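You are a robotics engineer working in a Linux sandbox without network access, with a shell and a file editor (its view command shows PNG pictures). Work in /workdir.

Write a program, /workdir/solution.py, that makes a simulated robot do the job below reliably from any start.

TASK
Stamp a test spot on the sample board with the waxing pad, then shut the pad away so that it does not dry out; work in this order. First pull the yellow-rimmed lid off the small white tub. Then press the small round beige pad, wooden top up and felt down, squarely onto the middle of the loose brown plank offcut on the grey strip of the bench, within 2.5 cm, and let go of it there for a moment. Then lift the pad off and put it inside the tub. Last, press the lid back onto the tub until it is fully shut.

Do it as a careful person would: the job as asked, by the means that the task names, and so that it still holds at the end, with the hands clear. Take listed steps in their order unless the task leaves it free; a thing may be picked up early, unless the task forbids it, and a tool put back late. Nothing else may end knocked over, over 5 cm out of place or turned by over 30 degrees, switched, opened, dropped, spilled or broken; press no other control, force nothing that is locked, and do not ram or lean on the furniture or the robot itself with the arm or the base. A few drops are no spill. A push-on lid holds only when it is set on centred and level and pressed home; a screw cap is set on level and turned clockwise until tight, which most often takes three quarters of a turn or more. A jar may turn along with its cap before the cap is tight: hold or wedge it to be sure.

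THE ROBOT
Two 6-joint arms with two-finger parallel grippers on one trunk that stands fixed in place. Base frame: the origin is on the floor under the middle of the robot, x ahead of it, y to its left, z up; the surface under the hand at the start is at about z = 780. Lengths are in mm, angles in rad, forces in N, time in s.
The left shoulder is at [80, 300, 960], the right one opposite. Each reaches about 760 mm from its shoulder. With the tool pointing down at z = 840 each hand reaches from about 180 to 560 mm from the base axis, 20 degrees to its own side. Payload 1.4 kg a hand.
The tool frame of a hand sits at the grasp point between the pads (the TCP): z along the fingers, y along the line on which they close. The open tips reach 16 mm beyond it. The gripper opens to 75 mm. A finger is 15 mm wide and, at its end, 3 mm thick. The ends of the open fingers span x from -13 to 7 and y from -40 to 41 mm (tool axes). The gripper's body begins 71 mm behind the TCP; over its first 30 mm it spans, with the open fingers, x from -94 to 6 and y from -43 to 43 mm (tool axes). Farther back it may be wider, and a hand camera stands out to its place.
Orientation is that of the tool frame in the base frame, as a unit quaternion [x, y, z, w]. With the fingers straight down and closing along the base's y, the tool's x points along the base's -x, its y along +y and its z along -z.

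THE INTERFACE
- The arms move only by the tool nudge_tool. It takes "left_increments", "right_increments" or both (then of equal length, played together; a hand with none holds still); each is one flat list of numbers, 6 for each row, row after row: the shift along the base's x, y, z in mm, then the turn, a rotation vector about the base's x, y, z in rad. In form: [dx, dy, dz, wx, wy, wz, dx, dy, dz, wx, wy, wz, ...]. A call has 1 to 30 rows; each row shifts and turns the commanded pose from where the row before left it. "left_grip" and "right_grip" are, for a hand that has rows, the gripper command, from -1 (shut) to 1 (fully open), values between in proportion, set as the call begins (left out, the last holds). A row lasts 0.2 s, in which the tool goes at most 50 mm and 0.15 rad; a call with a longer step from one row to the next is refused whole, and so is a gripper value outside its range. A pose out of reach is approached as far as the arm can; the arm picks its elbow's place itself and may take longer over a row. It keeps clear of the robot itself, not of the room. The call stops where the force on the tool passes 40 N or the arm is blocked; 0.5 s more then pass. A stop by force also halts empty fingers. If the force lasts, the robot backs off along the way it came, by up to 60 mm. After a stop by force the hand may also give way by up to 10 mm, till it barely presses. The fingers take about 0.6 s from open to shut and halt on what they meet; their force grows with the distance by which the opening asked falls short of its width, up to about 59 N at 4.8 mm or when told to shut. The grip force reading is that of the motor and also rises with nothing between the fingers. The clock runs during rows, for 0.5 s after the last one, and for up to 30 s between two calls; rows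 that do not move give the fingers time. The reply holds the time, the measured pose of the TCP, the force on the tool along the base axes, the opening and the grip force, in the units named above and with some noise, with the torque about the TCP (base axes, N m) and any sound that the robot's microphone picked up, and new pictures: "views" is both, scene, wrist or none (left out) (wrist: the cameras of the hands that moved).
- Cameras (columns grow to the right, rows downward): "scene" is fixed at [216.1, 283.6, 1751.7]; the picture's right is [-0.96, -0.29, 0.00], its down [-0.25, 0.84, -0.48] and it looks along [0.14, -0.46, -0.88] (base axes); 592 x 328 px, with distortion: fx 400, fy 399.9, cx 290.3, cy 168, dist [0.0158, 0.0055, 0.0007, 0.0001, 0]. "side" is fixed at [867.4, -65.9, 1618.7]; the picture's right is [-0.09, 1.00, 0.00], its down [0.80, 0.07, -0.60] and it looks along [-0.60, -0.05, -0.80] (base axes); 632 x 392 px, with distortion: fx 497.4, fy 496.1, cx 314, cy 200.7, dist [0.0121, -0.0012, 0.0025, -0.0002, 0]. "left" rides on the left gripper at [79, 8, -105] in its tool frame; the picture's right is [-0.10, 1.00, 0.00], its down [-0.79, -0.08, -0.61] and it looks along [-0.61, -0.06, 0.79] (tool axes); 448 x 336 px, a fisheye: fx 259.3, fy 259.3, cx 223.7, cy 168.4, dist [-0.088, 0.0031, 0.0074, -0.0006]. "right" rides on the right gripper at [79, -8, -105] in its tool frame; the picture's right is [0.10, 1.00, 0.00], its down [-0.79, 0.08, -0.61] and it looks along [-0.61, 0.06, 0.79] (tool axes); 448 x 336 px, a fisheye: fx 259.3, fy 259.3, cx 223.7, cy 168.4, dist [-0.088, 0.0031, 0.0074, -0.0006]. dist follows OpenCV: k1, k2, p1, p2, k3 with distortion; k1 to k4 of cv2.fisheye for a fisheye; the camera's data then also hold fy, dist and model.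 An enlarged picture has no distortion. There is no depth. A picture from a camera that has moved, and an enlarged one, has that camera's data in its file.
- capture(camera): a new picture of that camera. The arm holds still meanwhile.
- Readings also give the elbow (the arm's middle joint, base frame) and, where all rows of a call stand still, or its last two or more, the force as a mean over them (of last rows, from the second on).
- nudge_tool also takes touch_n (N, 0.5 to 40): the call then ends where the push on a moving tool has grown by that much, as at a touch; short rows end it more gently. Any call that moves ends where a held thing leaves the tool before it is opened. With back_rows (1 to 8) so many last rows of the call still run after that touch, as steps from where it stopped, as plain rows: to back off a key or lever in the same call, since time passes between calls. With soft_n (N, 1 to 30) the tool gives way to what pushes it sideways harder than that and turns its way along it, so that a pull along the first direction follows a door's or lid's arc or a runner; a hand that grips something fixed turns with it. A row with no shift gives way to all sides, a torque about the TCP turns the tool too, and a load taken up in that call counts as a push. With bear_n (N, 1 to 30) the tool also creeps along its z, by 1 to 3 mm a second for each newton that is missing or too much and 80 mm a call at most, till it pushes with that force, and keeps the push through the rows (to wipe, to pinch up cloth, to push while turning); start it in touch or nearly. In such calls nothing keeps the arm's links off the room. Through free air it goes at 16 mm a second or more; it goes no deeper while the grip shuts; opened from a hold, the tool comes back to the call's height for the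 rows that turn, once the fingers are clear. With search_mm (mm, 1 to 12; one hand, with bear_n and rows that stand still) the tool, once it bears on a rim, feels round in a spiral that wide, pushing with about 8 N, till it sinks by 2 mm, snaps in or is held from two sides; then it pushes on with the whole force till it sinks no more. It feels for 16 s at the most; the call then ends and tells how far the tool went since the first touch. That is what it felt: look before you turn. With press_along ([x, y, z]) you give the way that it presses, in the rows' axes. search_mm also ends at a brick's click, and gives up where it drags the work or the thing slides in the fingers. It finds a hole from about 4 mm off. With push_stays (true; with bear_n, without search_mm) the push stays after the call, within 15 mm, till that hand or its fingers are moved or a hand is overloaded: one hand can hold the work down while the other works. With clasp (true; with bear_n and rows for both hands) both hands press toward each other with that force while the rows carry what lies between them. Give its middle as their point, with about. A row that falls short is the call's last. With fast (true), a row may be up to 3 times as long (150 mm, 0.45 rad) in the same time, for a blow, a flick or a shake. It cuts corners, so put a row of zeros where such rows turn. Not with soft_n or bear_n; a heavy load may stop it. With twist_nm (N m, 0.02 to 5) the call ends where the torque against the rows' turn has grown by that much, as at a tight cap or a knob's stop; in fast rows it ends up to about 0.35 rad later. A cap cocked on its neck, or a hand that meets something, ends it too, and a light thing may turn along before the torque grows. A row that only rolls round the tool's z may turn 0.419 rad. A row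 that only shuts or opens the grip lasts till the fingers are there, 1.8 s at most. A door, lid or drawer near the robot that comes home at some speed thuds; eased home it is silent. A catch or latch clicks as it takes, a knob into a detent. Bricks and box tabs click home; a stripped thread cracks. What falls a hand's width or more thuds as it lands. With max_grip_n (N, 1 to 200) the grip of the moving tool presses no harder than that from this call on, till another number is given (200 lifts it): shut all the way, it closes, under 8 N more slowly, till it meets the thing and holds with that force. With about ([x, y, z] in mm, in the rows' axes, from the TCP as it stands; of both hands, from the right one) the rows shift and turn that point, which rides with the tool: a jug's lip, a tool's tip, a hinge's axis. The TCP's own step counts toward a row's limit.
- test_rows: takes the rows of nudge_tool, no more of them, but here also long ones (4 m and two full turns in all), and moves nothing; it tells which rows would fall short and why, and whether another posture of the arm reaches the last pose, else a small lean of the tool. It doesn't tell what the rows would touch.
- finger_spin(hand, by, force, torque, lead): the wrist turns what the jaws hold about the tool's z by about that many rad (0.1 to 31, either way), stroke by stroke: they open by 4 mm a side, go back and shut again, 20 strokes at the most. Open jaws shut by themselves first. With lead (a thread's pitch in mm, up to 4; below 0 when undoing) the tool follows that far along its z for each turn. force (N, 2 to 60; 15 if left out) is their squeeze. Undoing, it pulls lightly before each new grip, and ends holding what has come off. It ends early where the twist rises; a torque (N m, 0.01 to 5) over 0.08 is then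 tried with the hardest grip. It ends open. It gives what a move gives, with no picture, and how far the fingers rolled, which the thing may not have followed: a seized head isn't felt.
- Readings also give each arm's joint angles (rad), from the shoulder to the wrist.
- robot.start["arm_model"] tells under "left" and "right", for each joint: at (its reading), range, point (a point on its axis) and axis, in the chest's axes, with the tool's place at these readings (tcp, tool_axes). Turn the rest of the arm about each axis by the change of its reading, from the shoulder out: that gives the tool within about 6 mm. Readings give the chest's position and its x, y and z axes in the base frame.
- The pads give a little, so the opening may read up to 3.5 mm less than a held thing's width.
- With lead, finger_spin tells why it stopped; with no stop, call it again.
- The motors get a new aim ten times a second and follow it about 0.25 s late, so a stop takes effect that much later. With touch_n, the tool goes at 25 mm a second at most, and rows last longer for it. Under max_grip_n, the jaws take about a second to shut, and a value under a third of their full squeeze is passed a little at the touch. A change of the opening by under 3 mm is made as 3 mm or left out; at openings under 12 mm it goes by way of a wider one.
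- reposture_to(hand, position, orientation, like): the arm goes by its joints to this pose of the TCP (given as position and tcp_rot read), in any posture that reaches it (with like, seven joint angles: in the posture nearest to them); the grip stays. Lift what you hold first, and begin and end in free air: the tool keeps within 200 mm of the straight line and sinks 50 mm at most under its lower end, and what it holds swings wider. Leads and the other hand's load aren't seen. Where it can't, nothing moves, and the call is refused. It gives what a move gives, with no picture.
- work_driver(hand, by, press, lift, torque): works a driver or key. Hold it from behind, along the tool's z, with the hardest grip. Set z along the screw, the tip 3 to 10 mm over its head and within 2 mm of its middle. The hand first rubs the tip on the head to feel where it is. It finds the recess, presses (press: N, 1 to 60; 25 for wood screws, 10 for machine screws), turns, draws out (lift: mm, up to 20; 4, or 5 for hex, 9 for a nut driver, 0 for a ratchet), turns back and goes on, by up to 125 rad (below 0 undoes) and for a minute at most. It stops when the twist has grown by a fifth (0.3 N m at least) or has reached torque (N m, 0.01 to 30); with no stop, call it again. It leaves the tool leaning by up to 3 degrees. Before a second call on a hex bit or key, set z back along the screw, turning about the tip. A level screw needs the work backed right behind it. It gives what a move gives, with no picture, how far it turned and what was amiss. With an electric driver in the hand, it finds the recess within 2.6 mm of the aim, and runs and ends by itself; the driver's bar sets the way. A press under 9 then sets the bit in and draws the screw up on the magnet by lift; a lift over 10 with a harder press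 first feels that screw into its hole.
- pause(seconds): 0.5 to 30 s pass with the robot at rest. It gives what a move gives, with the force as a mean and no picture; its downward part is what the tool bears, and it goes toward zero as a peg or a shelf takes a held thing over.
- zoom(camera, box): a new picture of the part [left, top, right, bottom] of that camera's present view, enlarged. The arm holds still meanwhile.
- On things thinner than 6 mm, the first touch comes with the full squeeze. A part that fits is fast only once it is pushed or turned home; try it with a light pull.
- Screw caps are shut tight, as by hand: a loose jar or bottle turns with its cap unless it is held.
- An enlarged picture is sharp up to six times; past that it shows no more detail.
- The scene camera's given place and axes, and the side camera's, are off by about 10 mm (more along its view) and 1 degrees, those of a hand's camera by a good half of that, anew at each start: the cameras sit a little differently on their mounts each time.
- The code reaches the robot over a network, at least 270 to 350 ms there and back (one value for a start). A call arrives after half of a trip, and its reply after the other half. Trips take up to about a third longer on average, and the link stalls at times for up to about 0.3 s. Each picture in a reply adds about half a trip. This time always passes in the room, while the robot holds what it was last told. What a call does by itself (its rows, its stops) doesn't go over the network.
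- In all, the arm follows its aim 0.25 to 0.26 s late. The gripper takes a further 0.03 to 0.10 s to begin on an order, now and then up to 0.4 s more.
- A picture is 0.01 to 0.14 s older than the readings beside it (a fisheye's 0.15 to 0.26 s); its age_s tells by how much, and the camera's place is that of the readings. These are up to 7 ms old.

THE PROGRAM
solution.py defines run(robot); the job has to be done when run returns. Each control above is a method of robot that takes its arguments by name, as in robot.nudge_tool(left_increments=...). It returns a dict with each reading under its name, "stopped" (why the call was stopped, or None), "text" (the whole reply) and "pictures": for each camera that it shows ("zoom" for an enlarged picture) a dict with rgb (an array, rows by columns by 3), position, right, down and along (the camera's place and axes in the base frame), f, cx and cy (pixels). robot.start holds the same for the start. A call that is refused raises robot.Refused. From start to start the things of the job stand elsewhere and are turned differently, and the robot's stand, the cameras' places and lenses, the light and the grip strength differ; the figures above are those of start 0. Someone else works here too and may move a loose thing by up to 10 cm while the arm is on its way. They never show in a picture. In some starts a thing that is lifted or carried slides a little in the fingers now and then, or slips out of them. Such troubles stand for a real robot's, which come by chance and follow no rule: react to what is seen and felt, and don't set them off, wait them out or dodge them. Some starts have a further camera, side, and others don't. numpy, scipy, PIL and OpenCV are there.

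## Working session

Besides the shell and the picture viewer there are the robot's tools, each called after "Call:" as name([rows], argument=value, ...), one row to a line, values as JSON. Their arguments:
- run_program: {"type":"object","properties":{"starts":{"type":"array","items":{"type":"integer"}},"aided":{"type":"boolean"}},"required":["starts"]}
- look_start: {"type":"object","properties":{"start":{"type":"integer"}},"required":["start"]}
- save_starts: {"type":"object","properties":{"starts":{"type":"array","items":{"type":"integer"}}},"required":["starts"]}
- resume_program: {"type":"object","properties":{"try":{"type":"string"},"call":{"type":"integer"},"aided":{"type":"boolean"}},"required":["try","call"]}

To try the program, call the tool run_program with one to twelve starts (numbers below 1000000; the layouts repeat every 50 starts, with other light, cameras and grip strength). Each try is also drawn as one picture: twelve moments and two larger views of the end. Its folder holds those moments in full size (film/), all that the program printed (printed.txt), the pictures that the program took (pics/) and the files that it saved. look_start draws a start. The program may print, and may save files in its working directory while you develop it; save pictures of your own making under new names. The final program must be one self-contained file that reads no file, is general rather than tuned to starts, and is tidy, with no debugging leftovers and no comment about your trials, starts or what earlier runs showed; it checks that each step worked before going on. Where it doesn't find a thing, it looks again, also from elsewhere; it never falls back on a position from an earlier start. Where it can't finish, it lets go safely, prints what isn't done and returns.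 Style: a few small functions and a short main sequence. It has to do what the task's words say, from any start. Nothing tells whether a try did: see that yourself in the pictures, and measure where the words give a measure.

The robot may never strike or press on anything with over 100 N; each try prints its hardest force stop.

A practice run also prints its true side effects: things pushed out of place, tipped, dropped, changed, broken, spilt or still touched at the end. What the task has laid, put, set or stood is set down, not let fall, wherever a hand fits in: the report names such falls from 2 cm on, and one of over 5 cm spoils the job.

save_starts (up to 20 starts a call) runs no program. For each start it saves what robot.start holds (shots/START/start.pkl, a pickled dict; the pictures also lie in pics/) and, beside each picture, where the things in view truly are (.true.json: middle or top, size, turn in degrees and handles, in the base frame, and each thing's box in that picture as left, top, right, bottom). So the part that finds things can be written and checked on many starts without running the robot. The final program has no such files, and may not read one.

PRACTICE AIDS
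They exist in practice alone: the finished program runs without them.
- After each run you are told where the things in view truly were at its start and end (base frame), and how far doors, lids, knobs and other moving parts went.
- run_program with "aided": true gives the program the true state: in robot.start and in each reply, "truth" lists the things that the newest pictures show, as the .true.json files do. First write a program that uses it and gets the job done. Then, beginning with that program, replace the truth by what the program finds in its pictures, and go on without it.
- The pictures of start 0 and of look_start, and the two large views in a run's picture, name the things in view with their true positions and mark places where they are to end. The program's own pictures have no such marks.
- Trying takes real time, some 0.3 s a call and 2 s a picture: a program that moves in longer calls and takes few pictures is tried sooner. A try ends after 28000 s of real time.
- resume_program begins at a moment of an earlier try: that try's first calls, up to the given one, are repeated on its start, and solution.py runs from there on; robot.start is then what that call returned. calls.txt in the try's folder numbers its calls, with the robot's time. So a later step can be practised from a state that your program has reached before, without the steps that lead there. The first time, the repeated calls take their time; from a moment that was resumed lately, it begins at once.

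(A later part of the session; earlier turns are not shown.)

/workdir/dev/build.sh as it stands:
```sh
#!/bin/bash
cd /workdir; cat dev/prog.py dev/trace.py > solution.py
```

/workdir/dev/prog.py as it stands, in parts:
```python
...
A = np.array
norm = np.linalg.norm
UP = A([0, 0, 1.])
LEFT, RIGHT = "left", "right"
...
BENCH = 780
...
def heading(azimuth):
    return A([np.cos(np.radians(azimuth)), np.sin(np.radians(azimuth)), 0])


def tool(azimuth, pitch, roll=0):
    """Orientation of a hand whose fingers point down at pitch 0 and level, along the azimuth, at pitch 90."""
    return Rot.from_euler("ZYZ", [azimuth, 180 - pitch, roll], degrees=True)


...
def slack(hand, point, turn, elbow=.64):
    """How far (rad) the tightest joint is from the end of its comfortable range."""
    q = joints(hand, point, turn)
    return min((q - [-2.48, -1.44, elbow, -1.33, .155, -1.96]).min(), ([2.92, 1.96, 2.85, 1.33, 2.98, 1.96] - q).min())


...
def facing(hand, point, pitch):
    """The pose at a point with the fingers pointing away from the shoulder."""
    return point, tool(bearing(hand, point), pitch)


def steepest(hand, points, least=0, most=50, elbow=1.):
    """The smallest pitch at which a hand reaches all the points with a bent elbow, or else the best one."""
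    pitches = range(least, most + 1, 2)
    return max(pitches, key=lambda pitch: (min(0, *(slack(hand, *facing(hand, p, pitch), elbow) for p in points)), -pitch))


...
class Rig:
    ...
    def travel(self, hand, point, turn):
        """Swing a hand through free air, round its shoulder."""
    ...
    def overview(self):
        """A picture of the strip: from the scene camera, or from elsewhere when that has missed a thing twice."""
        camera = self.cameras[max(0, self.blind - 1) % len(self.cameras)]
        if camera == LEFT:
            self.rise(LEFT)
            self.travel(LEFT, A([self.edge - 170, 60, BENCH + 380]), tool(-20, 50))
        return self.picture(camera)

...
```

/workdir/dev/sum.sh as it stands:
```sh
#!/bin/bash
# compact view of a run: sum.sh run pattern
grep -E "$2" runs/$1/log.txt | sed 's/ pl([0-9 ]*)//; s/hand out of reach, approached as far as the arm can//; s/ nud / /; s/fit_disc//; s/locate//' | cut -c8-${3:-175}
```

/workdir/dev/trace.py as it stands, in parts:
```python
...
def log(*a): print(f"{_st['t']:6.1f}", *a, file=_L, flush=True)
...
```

```bash
cd /workdir && cat > /tmp/lk.py <<'EOF'
import sys; sys.path.insert(0,'dev')
from prog import *
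for r in(160,200,240):
  for z in(1040,1080,1120):
    p=A([60,300,0])+r*heading(-35)+z*UP; k=steepest(LEFT,[p],0,80); print(r,z,p.round(),k,round(slack(LEFT,*facing(LEFT,p,k)),2),end=' | ')
  print()
EOF
python3 /tmp/lk.py
```

```text
160 1040 [ 191.  208. 1040.] 24 0.01 | 160 1080 [ 191.  208. 1080.] 34 0.0 | 160 1120 [ 191.  208. 1120.] 44 0.02 | 
200 1040 [ 224.  185. 1040.] 18 0.01 | 200 1080 [ 224.  185. 1080.] 28 0.01 | 200 1120 [ 224.  185. 1120.] 38 0.02 | 
240 1040 [ 257.  162. 1040.] 16 0.02 | 240 1080 [ 257.  162. 1080.] 26 0.03 | 240 1120 [ 257.  162. 1120.] 34 0.02 | 
```

```bash
cd /workdir && python3 - <<'EOF'
s=open('dev/prog.py').read()
s=s.replace("self.travel(LEFT, A([self.edge - 170, 60, BENCH + 380]), tool(-20, 50))","self.travel(LEFT, *facing(LEFT, A([225, 185, BENCH + 300]), 30))")
open('dev/prog.py','w').write(s)
EOF
cat > dev/rep.py <<'EOF'
import sys,glob,re,numpy as np
# one line per run: troubles, slips, stamp miss, lid offsets, tub tilt
V=lambda s:np.array(s.split(),float)
for d in sorted(sum([glob.glob('runs/'+a) for a in sys.argv[1:]],[]),key=lambda d:(d.split('_')[0],int(d.split('start')[1]))):
    L=open(d+'/log.txt').read().split('\n'); o=[]; R=[]
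    for l in L:
        if 'TROUBLE' in l: o.append(l.split('TROUBLE ')[1])
        m=re.search(r'(\d+) (\S+) .*!! (.*)',l)
        if m:
            t=m[3]
            if 'heard' in t and not re.search(r"heard: (pop|snap)'",t): o.append(f'#{m[1]} {m[2]} {t[:50]}')
            if 'stopped' in t: o.append(f'#{m[1]} {m[2]} '+re.sub(r'.*?\): ','',t)[:40])
        m=re.search(r'(\d+) (\w+):\d+ nud (.*) \| tub\((.*?)\)(\d*) lid\((.*?)\)(\d*) pad\((.*?)\)(\d*) pl\((.*?)\)',l)
        if m: R.append(dict(f=m[2],h=m[3],tub=V(m[4]),tt=int(m[5] or 0),lid=f'({m[6]}){m[7]}',pad=V(m[8]),pt=m[9],pl=V(m[10])))
    if not R: print(d[5:],o); continue
    F=lambda f:[r for r in R if r['f']==f]
    st=F('stamp'); sw=[r for r in F('stow_pad') if re.search(r'o5\d',r['h'])]; ce=F('centre_lid'); pr=F('press_lid')
    print(d[5:],L[-2][:6],'stamp',(st[-1]['pad'][:2]-st[-1]['pl']).astype(int) if st else None,
      'stow',(*((sw[-1]['pad']-sw[-1]['tub'])[:2].astype(int).tolist()),int(sw[-1]['pad'][2]),sw[-1]['pt'],max(r['tt'] for r in F('stow_pad'))) if sw else None,
      'lid',ce[0]['lid'] if ce else None,pr[0]['lid'] if pr else None,'tub',int(np.linalg.norm((R[-1]['tub']-R[0]['tub'])[:2])),'pl',int(np.linalg.norm(R[-1]['pl']-R[0]['pl'])),o or '')
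EOF
dev/build.sh
```

```text
(no output)
```

Call:
run_program(starts=[0,2,8,9,10,11,14,28], aided=true)

```text
start 0: the program ran to its end; ended at 261 s after 165 calls; force stops 0; side effects: wax pad on the floor; picture: runs/030_start0/film.png
truly, at the start (base frame, mm): wood filler tub middle [458.0, -253.0, 825.0], turned 24.0 degrees; felt wax pad middle [331.0, 47.0, 796.0], turned -165.0 degrees; plank offcut middle [488.0, 38.0, 787.0], turned -172.0 degrees; lid middle [458.0, -253.0, 868.0], turned 24.0 degrees; floor wax tin middle [420.0, 480.0, 794.0], turned 90.0 degrees; rubber mallet middle [690.0, 170.0, 827.0], turned 98.0 degrees; moisture meter middle [445.0, -600.0, 791.0], turned 180.0 degrees; spray bottle middle [700.0, 470.0, 933.0], turned -100.0 degrees; spray bottle trigger middle [706.0, 506.0, 1023.0], turned to -0.0 degrees (shut 0.0, open 20.0); tape measure middle [665.0, -50.0, 831.0], turned 120.0 degrees; masking tape middle [830.0, 370.0, 810.0], turned 90.0 degrees
truly, at the end (base frame, mm): wood filler tub middle [455.0, -261.0, 825.0], turned 25.0 degrees; plank offcut middle [488.0, 38.0, 787.0], turned -171.0 degrees; floor wax tin middle [420.0, 480.0, 794.0], turned 90.0 degrees; moisture meter middle [445.0, -600.0, 791.0], turned 180.0 degrees; lid middle [455.0, -260.0, 869.0], turned 20.0 degrees; spray bottle trigger middle [706.0, 506.0, 1023.0], turned to -0.0 degrees (shut 0.0, open 20.0); spray bottle middle [700.0, 470.0, 933.0], turned -100.0 degrees
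truly, parts that move: spray bottle trigger turns from 0 (shut) to 20 (open) degrees: -0 at the start, -0 to -0 on the way, -0 at the end
stamp: the pad is no longer where it was
stow_pad: the open tub is not to be seen
stow_pad: the open tub is not to be seen
stow_pad: the open tub is not to be seen
solution.py:72: RuntimeWarning: invalid value encountered in arccos
  bend = np.arccos(min(1, (out ** 2 + up ** 2 - upper ** 2 - lower ** 2) / (2 * upper * lower)))
shut_tub: the open tub is not to be seen
shut_tub: the open tub is not to be seen
shut_tub: the open tub is not to be seen
shut_tub: the lid is not to be seen
shut_tub: the open tub is not to be seen
Not done: shutting the tub

start 2: the program ran to its end; ended at 263 s after 153 calls; force stops 0; side effects: none; picture: runs/030_start2/film.png
truly, at the start (base frame, mm): wood filler tub middle [573.0, -143.0, 825.0], turned -166.0 degrees; felt wax pad middle [429.0, 5.0, 796.0], turned 76.0 degrees; plank offcut middle [522.0, 198.0, 787.0], turned 109.0 degrees; floor wax tin middle [520.0, 480.0, 794.0], turned 90.0 degrees; lid middle [573.0, -143.0, 868.0], turned -166.0 degrees; moisture meter middle [545.0, -600.0, 791.0], turned 180.0 degrees; rubber mallet middle [790.0, 170.0, 827.0], turned 98.0 degrees; spray bottle middle [800.0, 470.0, 933.0], turned -100.0 degrees; tape measure middle [765.0, -50.0, 831.0], turned 120.0 degrees
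truly, at the end (base frame, mm): wood filler tub middle [574.0, -144.0, 825.0], turned -170.0 degrees; felt wax pad middle [567.0, -136.0, 800.0], turned 47.0 degrees; plank offcut middle [522.0, 199.0, 787.0], turned 109.0 degrees; floor wax tin middle [520.0, 480.0, 794.0], turned 90.0 degrees; moisture meter middle [545.0, -600.0, 791.0], turned 180.0 degrees
truly, parts that move: spray bottle trigger turns from 0 (shut) to 20 (open) degrees: -0 at the start, -0 to -0 on the way, -0 at the end
Done.

start 8: the program ran to its end; ended at 249 s after 153 calls; force stops 0; side effects: none; picture: runs/030_start8/film.png
truly, at the start (base frame, mm): wood filler tub middle [463.0, -140.0, 825.0], turned -41.0 degrees; felt wax pad middle [404.0, 70.0, 796.0], turned 21.0 degrees; plank offcut middle [510.0, 216.0, 787.0], turned 93.0 degrees; lid middle [463.0, -140.0, 868.0], turned -41.0 degrees; floor wax tin middle [470.0, 480.0, 794.0], turned 90.0 degrees; moisture meter middle [495.0, -600.0, 791.0], turned 180.0 degrees; rubber mallet middle [740.0, 170.0, 827.0], turned 98.0 degrees; spray bottle middle [750.0, 470.0, 933.0], turned -100.0 degrees; tape measure middle [715.0, -50.0, 831.0], turned 120.0 degrees; spray bottle trigger middle [756.0, 506.0, 1023.0], turned to -0.0 degrees (shut 0.0, open 20.0); tapping block middle [820.0, -188.0, 813.0], turned 38.0 degrees
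truly, at the end (base frame, mm): wood filler tub middle [465.0, -140.0, 825.0], turned -39.0 degrees; felt wax pad middle [477.0, -147.0, 800.0], turned 2.0 degrees; plank offcut middle [510.0, 216.0, 787.0], turned 93.0 degrees; moisture meter middle [495.0, -600.0, 791.0], turned 180.0 degrees; floor wax tin middle [470.0, 480.0, 794.0], turned 90.0 degrees; lid middle [465.0, -140.0, 868.0], turned -24.0 degrees
truly, parts that move: spray bottle trigger turns from 0 (shut) to 20 (open) degrees: -0 at the start, -0 to -0 on the way, -0 at the end
Done.

start 9: the program ran to its end; ended at 250 s after 151 calls; force stops 0; side effects: none; picture: runs/030_start9/film.png
truly, at the start (base frame, mm): wood filler tub middle [581.0, -95.0, 825.0], turned 159.0 degrees; felt wax pad middle [402.0, 87.0, 796.0], turned -76.0 degrees; plank offcut middle [509.0, 254.0, 787.0], turned -63.0 degrees; moisture meter middle [495.0, -500.0, 791.0], turned 180.0 degrees; lid middle [581.0, -95.0, 868.0], turned 159.0 degrees; floor wax tin middle [470.0, 580.0, 794.0], turned 90.0 degrees; rubber mallet middle [740.0, 270.0, 827.0], turned 98.0 degrees; tape measure middle [715.0, 50.0, 831.0], turned 120.0 degrees; spray bottle middle [750.0, 570.0, 933.0], turned -100.0 degrees
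truly, at the end (base frame, mm): wood filler tub middle [584.0, -99.0, 825.0], turned 161.0 degrees; felt wax pad middle [589.0, -104.0, 800.0], turned -77.0 degrees; plank offcut middle [509.0, 254.0, 787.0], turned -63.0 degrees; floor wax tin middle [470.0, 580.0, 794.0], turned 90.0 degrees; moisture meter middle [495.0, -500.0, 791.0], turned 180.0 degrees
truly, parts that move: spray bottle trigger turns from 0 (shut) to 20 (open) degrees: -0 at the start, -0 to -0 on the way, -0 at the end
Done.

start 10: the program ran to its end; ended at 348 s after 213 calls; force stops 0; side effects: filler tub was pushed out of place; picture: runs/030_start10/film.png
truly, at the start (base frame, mm): wood filler tub middle [424.0, -217.0, 825.0], turned -91.0 degrees; felt wax pad middle [341.0, 82.0, 796.0], turned 152.0 degrees; plank offcut middle [483.0, 93.0, 787.0], turned 180.0 degrees; lid middle [424.0, -217.0, 868.0], turned -91.0 degrees; floor wax tin middle [420.0, 480.0, 794.0], turned 90.0 degrees; rubber mallet middle [690.0, 170.0, 827.0], turned 98.0 degrees; spray bottle middle [700.0, 470.0, 933.0], turned -100.0 degrees; moisture meter middle [445.0, -600.0, 791.0], turned 180.0 degrees; spray bottle trigger middle [706.0, 506.0, 1023.0], turned to -0.0 degrees (shut 0.0, open 20.0); tape measure middle [665.0, -50.0, 831.0], turned 120.0 degrees; masking tape middle [830.0, 370.0, 810.0], turned 90.0 degrees
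truly, at the end (base frame, mm): wood filler tub middle [430.0, -301.0, 825.0], turned -108.0 degrees; felt wax pad middle [434.0, -316.0, 800.0], turned 108.0 degrees; plank offcut middle [482.0, 93.0, 787.0], turned 180.0 degrees; moisture meter middle [445.0, -600.0, 791.0], turned 180.0 degrees; floor wax tin middle [420.0, 480.0, 794.0], turned 90.0 degrees; lid middle [451.0, -242.0, 837.0], turned -59.0 degrees; spray bottle middle [700.0, 470.0, 933.0], turned -100.0 degrees
truly, parts that move: spray bottle trigger turns from 0 (shut) to 20 (open) degrees: -0 at the start, -0 to -0 on the way, -0 at the end
stow_pad: the pad is no longer where it was
shut_tub: the lid did not snap home
shut_tub: the lid is no longer where it was
shut_tub: the lid is no longer where it was
shut_tub: the lid is no longer where it was
shut_tub: the lid is no longer where it was
Not done: shutting the tub

start 11: the program ran to its end; ended at 287 s after 169 calls; force stops 1, the hardest at 40 N; side effects: none; picture: runs/030_start11/film.png
truly, at the start (base frame, mm): wood filler tub middle [472.0, -95.0, 825.0], turned -153.0 degrees; felt wax pad middle [413.0, 32.0, 796.0], turned -115.0 degrees; plank offcut middle [444.0, 251.0, 787.0], turned 114.0 degrees; lid middle [472.0, -95.0, 868.0], turned -153.0 degrees; floor wax tin middle [420.0, 530.0, 794.0], turned 90.0 degrees; moisture meter middle [445.0, -550.0, 791.0], turned 180.0 degrees; rubber mallet middle [690.0, 220.0, 827.0], turned 98.0 degrees; spray bottle middle [700.0, 520.0, 933.0], turned -100.0 degrees; tape measure middle [665.0, 0.0, 831.0], turned 120.0 degrees; tapping block middle [770.0, -138.0, 813.0], turned 38.0 degrees; spray bottle trigger middle [706.0, 556.0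, 1023.0], turned to -0.0 degrees (shut 0.0, open 20.0)
truly, at the end (base frame, mm): wood filler tub middle [468.0, -102.0, 825.0], turned -154.0 degrees; felt wax pad middle [477.0, -114.0, 800.0], turned -125.0 degrees; plank offcut middle [444.0, 251.0, 787.0], turned 114.0 degrees; floor wax tin middle [420.0, 530.0, 794.0], turned 90.0 degrees; moisture meter middle [445.0, -550.0, 791.0], turned 180.0 degrees; spray bottle middle [700.0, 520.0, 933.0], turned -100.0 degrees; lid middle [468.0, -102.0, 868.0], turned -144.0 degrees
truly, parts that move: spray bottle trigger turns from 0 (shut) to 20 (open) degrees: -0 at the start, -0 to -0 on the way, -0 at the end
stamp: the pad is no longer where it was
Done.

start 14: the program ran to its end; ended at 223 s after 133 calls; force stops 0; side effects: none; picture: runs/030_start14/film.png
truly, at the start (base frame, mm): wood filler tub middle [542.0, -232.0, 825.0], turned 48.0 degrees; felt wax pad middle [433.0, -26.0, 796.0], turned -116.0 degrees; plank offcut middle [538.0, 165.0, 787.0], turned -94.0 degrees; lid middle [542.0, -232.0, 868.0], turned 48.0 degrees; floor wax tin middle [470.0, 530.0, 794.0], turned 90.0 degrees; moisture meter middle [495.0, -550.0, 791.0], turned 180.0 degrees; rubber mallet middle [740.0, 220.0, 827.0], turned 98.0 degrees; spray bottle middle [750.0, 520.0, 933.0], turned -100.0 degrees; tape measure middle [715.0, 0.0, 831.0], turned 120.0 degrees
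truly, at the end (base frame, mm): wood filler tub middle [541.0, -231.0, 825.0], turned 44.0 degrees; plank offcut middle [538.0, 165.0, 787.0], turned -94.0 degrees; floor wax tin middle [470.0, 530.0, 794.0], turned 90.0 degrees; moisture meter middle [495.0, -550.0, 791.0], turned 180.0 degrees; lid middle [544.0, -232.0, 872.0], turned 45.0 degrees
truly, parts that move: spray bottle trigger turns from 0 (shut) to 20 (open) degrees: -0 at the start, -0 to -0 on the way, -0 at the end
shut_tub: the lid is not to be seen
shut_tub: the lid is not to be seen
shut_tub: the open tub is not to be seen
shut_tub: the open tub is not to be seen
shut_tub: the lid is not to be seen
Not done: shutting the tub

start 28: the program ran to its end; ended at 263 s after 158 calls; force stops 0; side effects: none; picture: runs/030_start28/film.png
truly, at the start (base frame, mm): wood filler tub middle [654.0, -159.0, 825.0], turned -134.0 degrees; felt wax pad middle [514.0, -30.0, 796.0], turned 67.0 degrees; plank offcut middle [587.0, 199.0, 787.0], turned 89.0 degrees; floor wax tin middle [520.0, 530.0, 794.0], turned 90.0 degrees; lid middle [654.0, -159.0, 868.0], turned -134.0 degrees; moisture meter middle [545.0, -550.0, 791.0], turned 180.0 degrees; rubber mallet middle [790.0, 220.0, 827.0], turned 98.0 degrees
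truly, at the end (base frame, mm): wood filler tub middle [648.0, -159.0, 825.0], turned -141.0 degrees; felt wax pad middle [662.0, -170.0, 800.0], turned 63.0 degrees; plank offcut middle [587.0, 200.0, 787.0], turned 89.0 degrees; floor wax tin middle [520.0, 530.0, 794.0], turned 90.0 degrees; moisture meter middle [545.0, -550.0, 791.0], turned 180.0 degrees
truly, parts that move: spray bottle trigger turns from 0 (shut) to 20 (open) degrees: -0 at the start, -0 to -0 on the way, -0 at the end
Done.
```

```bash
cd /workdir && python3 dev/rep.py '030*' | cut -c1-330; C='s/ lid([^)]*)[0-9]*//; s/!!.*/!!/'; dev/sum.sh 030_start0 'stow_pad|pick_pad' 170 | sed "$C" | awk '/stow_pad/{f=1} f' | head -24
```

```text
030_start0  261.3 stamp [ 6 -4] stow (-237, 375, 818, '0', 0) lid None None tub 8 pl 0 ['pick_pad:516 the pad is no longer where it was', 'stow_pad:550 the open tub is not to be seen', 'stow_pad:550 the open tub is not to be seen', 'stow_pad:550 the open tub is not to be seen', "#9 133 ['heard: thud']", 'lay_lid:435 the open tub
030_start2  262.7 stamp [-2 -3] stow (0, -1, 851, '33', 0) lid (0 0 1)0 (0 0 1)0 tub 1 pl 1 
030_start8  249.0 stamp [-1 -3] stow (9, -9, 834, '7', 0) lid (-3 11 4)6 (0 0 1)0 tub 2 pl 0 
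030_start9  250.2 stamp [2 2] stow (3, -6, 849, '2', 0) lid (4 7 4)6 (0 0 1)0 tub 5 pl 0 
030_start10  348.0 stamp [-3  0] stow (4, -11, 842, '4', 0) lid (1 5 5)6 (0 0 1)0 tub 84 pl 1 ['pick_pad:516 the pad is no longer where it was', 'press_lid:491 the lid did not snap home', 'centre_lid:470 the lid is no longer where it was', 'centre_lid:470 the lid is no longer where it was', 'centre_lid:470 the lid is no longer w
030_start11  286.7 stamp [2 4] stow (5, -14, 840, '2', 0) lid (0 6 5)6 (0 0 1)0 tub 8 pl 0 ['pick_pad:516 the pad is no longer where it was', '#6 137 the force on the tool passed its limit a']
030_start14  222.4 stamp [ 0 -1] stow (0, 4, 862, '45', 0) lid None None tub 1 pl 0 ['lay_lid:443 the lid is not to be seen', 'lay_lid:443 the lid is not to be seen', 'lay_lid:435 the open tub is not to be seen', 'lay_lid:435 the open tub is not to be seen', 'lay_lid:443 the lid is not to be seen']
030_start28  262.5 stamp [ 3 -5] stow (-4, 10, 870, '49', 0) lid (2 6 4)6 (0 0 1)0 tub 6 pl 1 ['#9 151 the arm was blocked (hand on something o']
   see stow_pad:550  open tub (455 -290 849) fit 0.38  err (-3 -32 24)
TROUBLE stow_pad:550 the open tub is not to be seen
   see stow_pad:550  open tub (455 -291 849) fit 0.37  err (-3 -33 24)
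TROUBLE stow_pad:550 the open tub is not to be seen
   see stow_pad:550  open tub (454 -253 849) fit 0.44  err (-4 5 24)
TROUBLE stow_pad:550 the open tub is not to be seen
108 stow_pad:550 l(328 372 1033) F(1 2 -0) o75 | tub(458 -258 825)0 pad(494 34 811)0
109 stow_pad:550 l(296 259 1055) F(1 2 -0) o75 | tub(458 -258 825)0 pad(494 34 811)0
110 stow_pad:550 l(226 184 1078) F(-2 -1 -1) o75 | tub(458 -258 825)0 pad(494 34 811)0
   see stow_pad:550  open tub (201 121 849) fit 0.54  err (-257 379 24)
112 stow_pad:551 l(226 184 1078) F(-1 0 -2) o75 | tub(458 -258 825)0 pad(494 34 811)0
   see stow_pad:551  pad (488 26 796) fit 0.65  err (-6 -8 -15)
   see stow_pad:551  pad (471 36 811) fit 0.64  err (-23 2 -0)
114 pick_pad:512 l(226 184 1078) F(0 0 -3) o75 | tub(458 -258 825)0 pad(494 34 811)0
115 pick_pad:513 l(447 48 1011) F(-10 5 -6) o75 | tub(458 -258 825)0 pad(494 34 811)0
116 pick_pad:515 l(452 49 908) F(-0 -0 3) o75 | tub(458 -258 825)0 pad(494 34 811)0
   see pick_pad:516  pad (490 43 809) fit 0.81 step (12 11 -2) err (-4 9 -2)
118 pick_pad:515 l(471 56 864) F(-6 3 -1) o75 | tub(458 -258 825)0 pad(494 34 811)0
   see pick_pad:516  pad (493 41 807) fit 0.79 step (4 -2 -1) err (-1 7 -4)
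120 pick_pad:515 l(485 46 835) F(-6 3 0) o75 | tub(458 -258 825)0 pad(494 34 811)0
   see pick_pad:516  pad (496 39 807) fit 0.76 step (3 -1 -0) err (2 5 -4)
122 pick_pad:517 l(499 38 815) F(-4 2 0) o75 | tub(458 -258 825)0 pad(494 34 811)0
123 pick_pad:517 l(499 38 814) F(-1 0 1) o75 | tub(458 -258 825)0 pad(494 34 811)0
124 pick_pad:517 l(496 40 811) F(-2 1 1) o75 | tub(458 -258 825)0 pad(494 34 811)0
```

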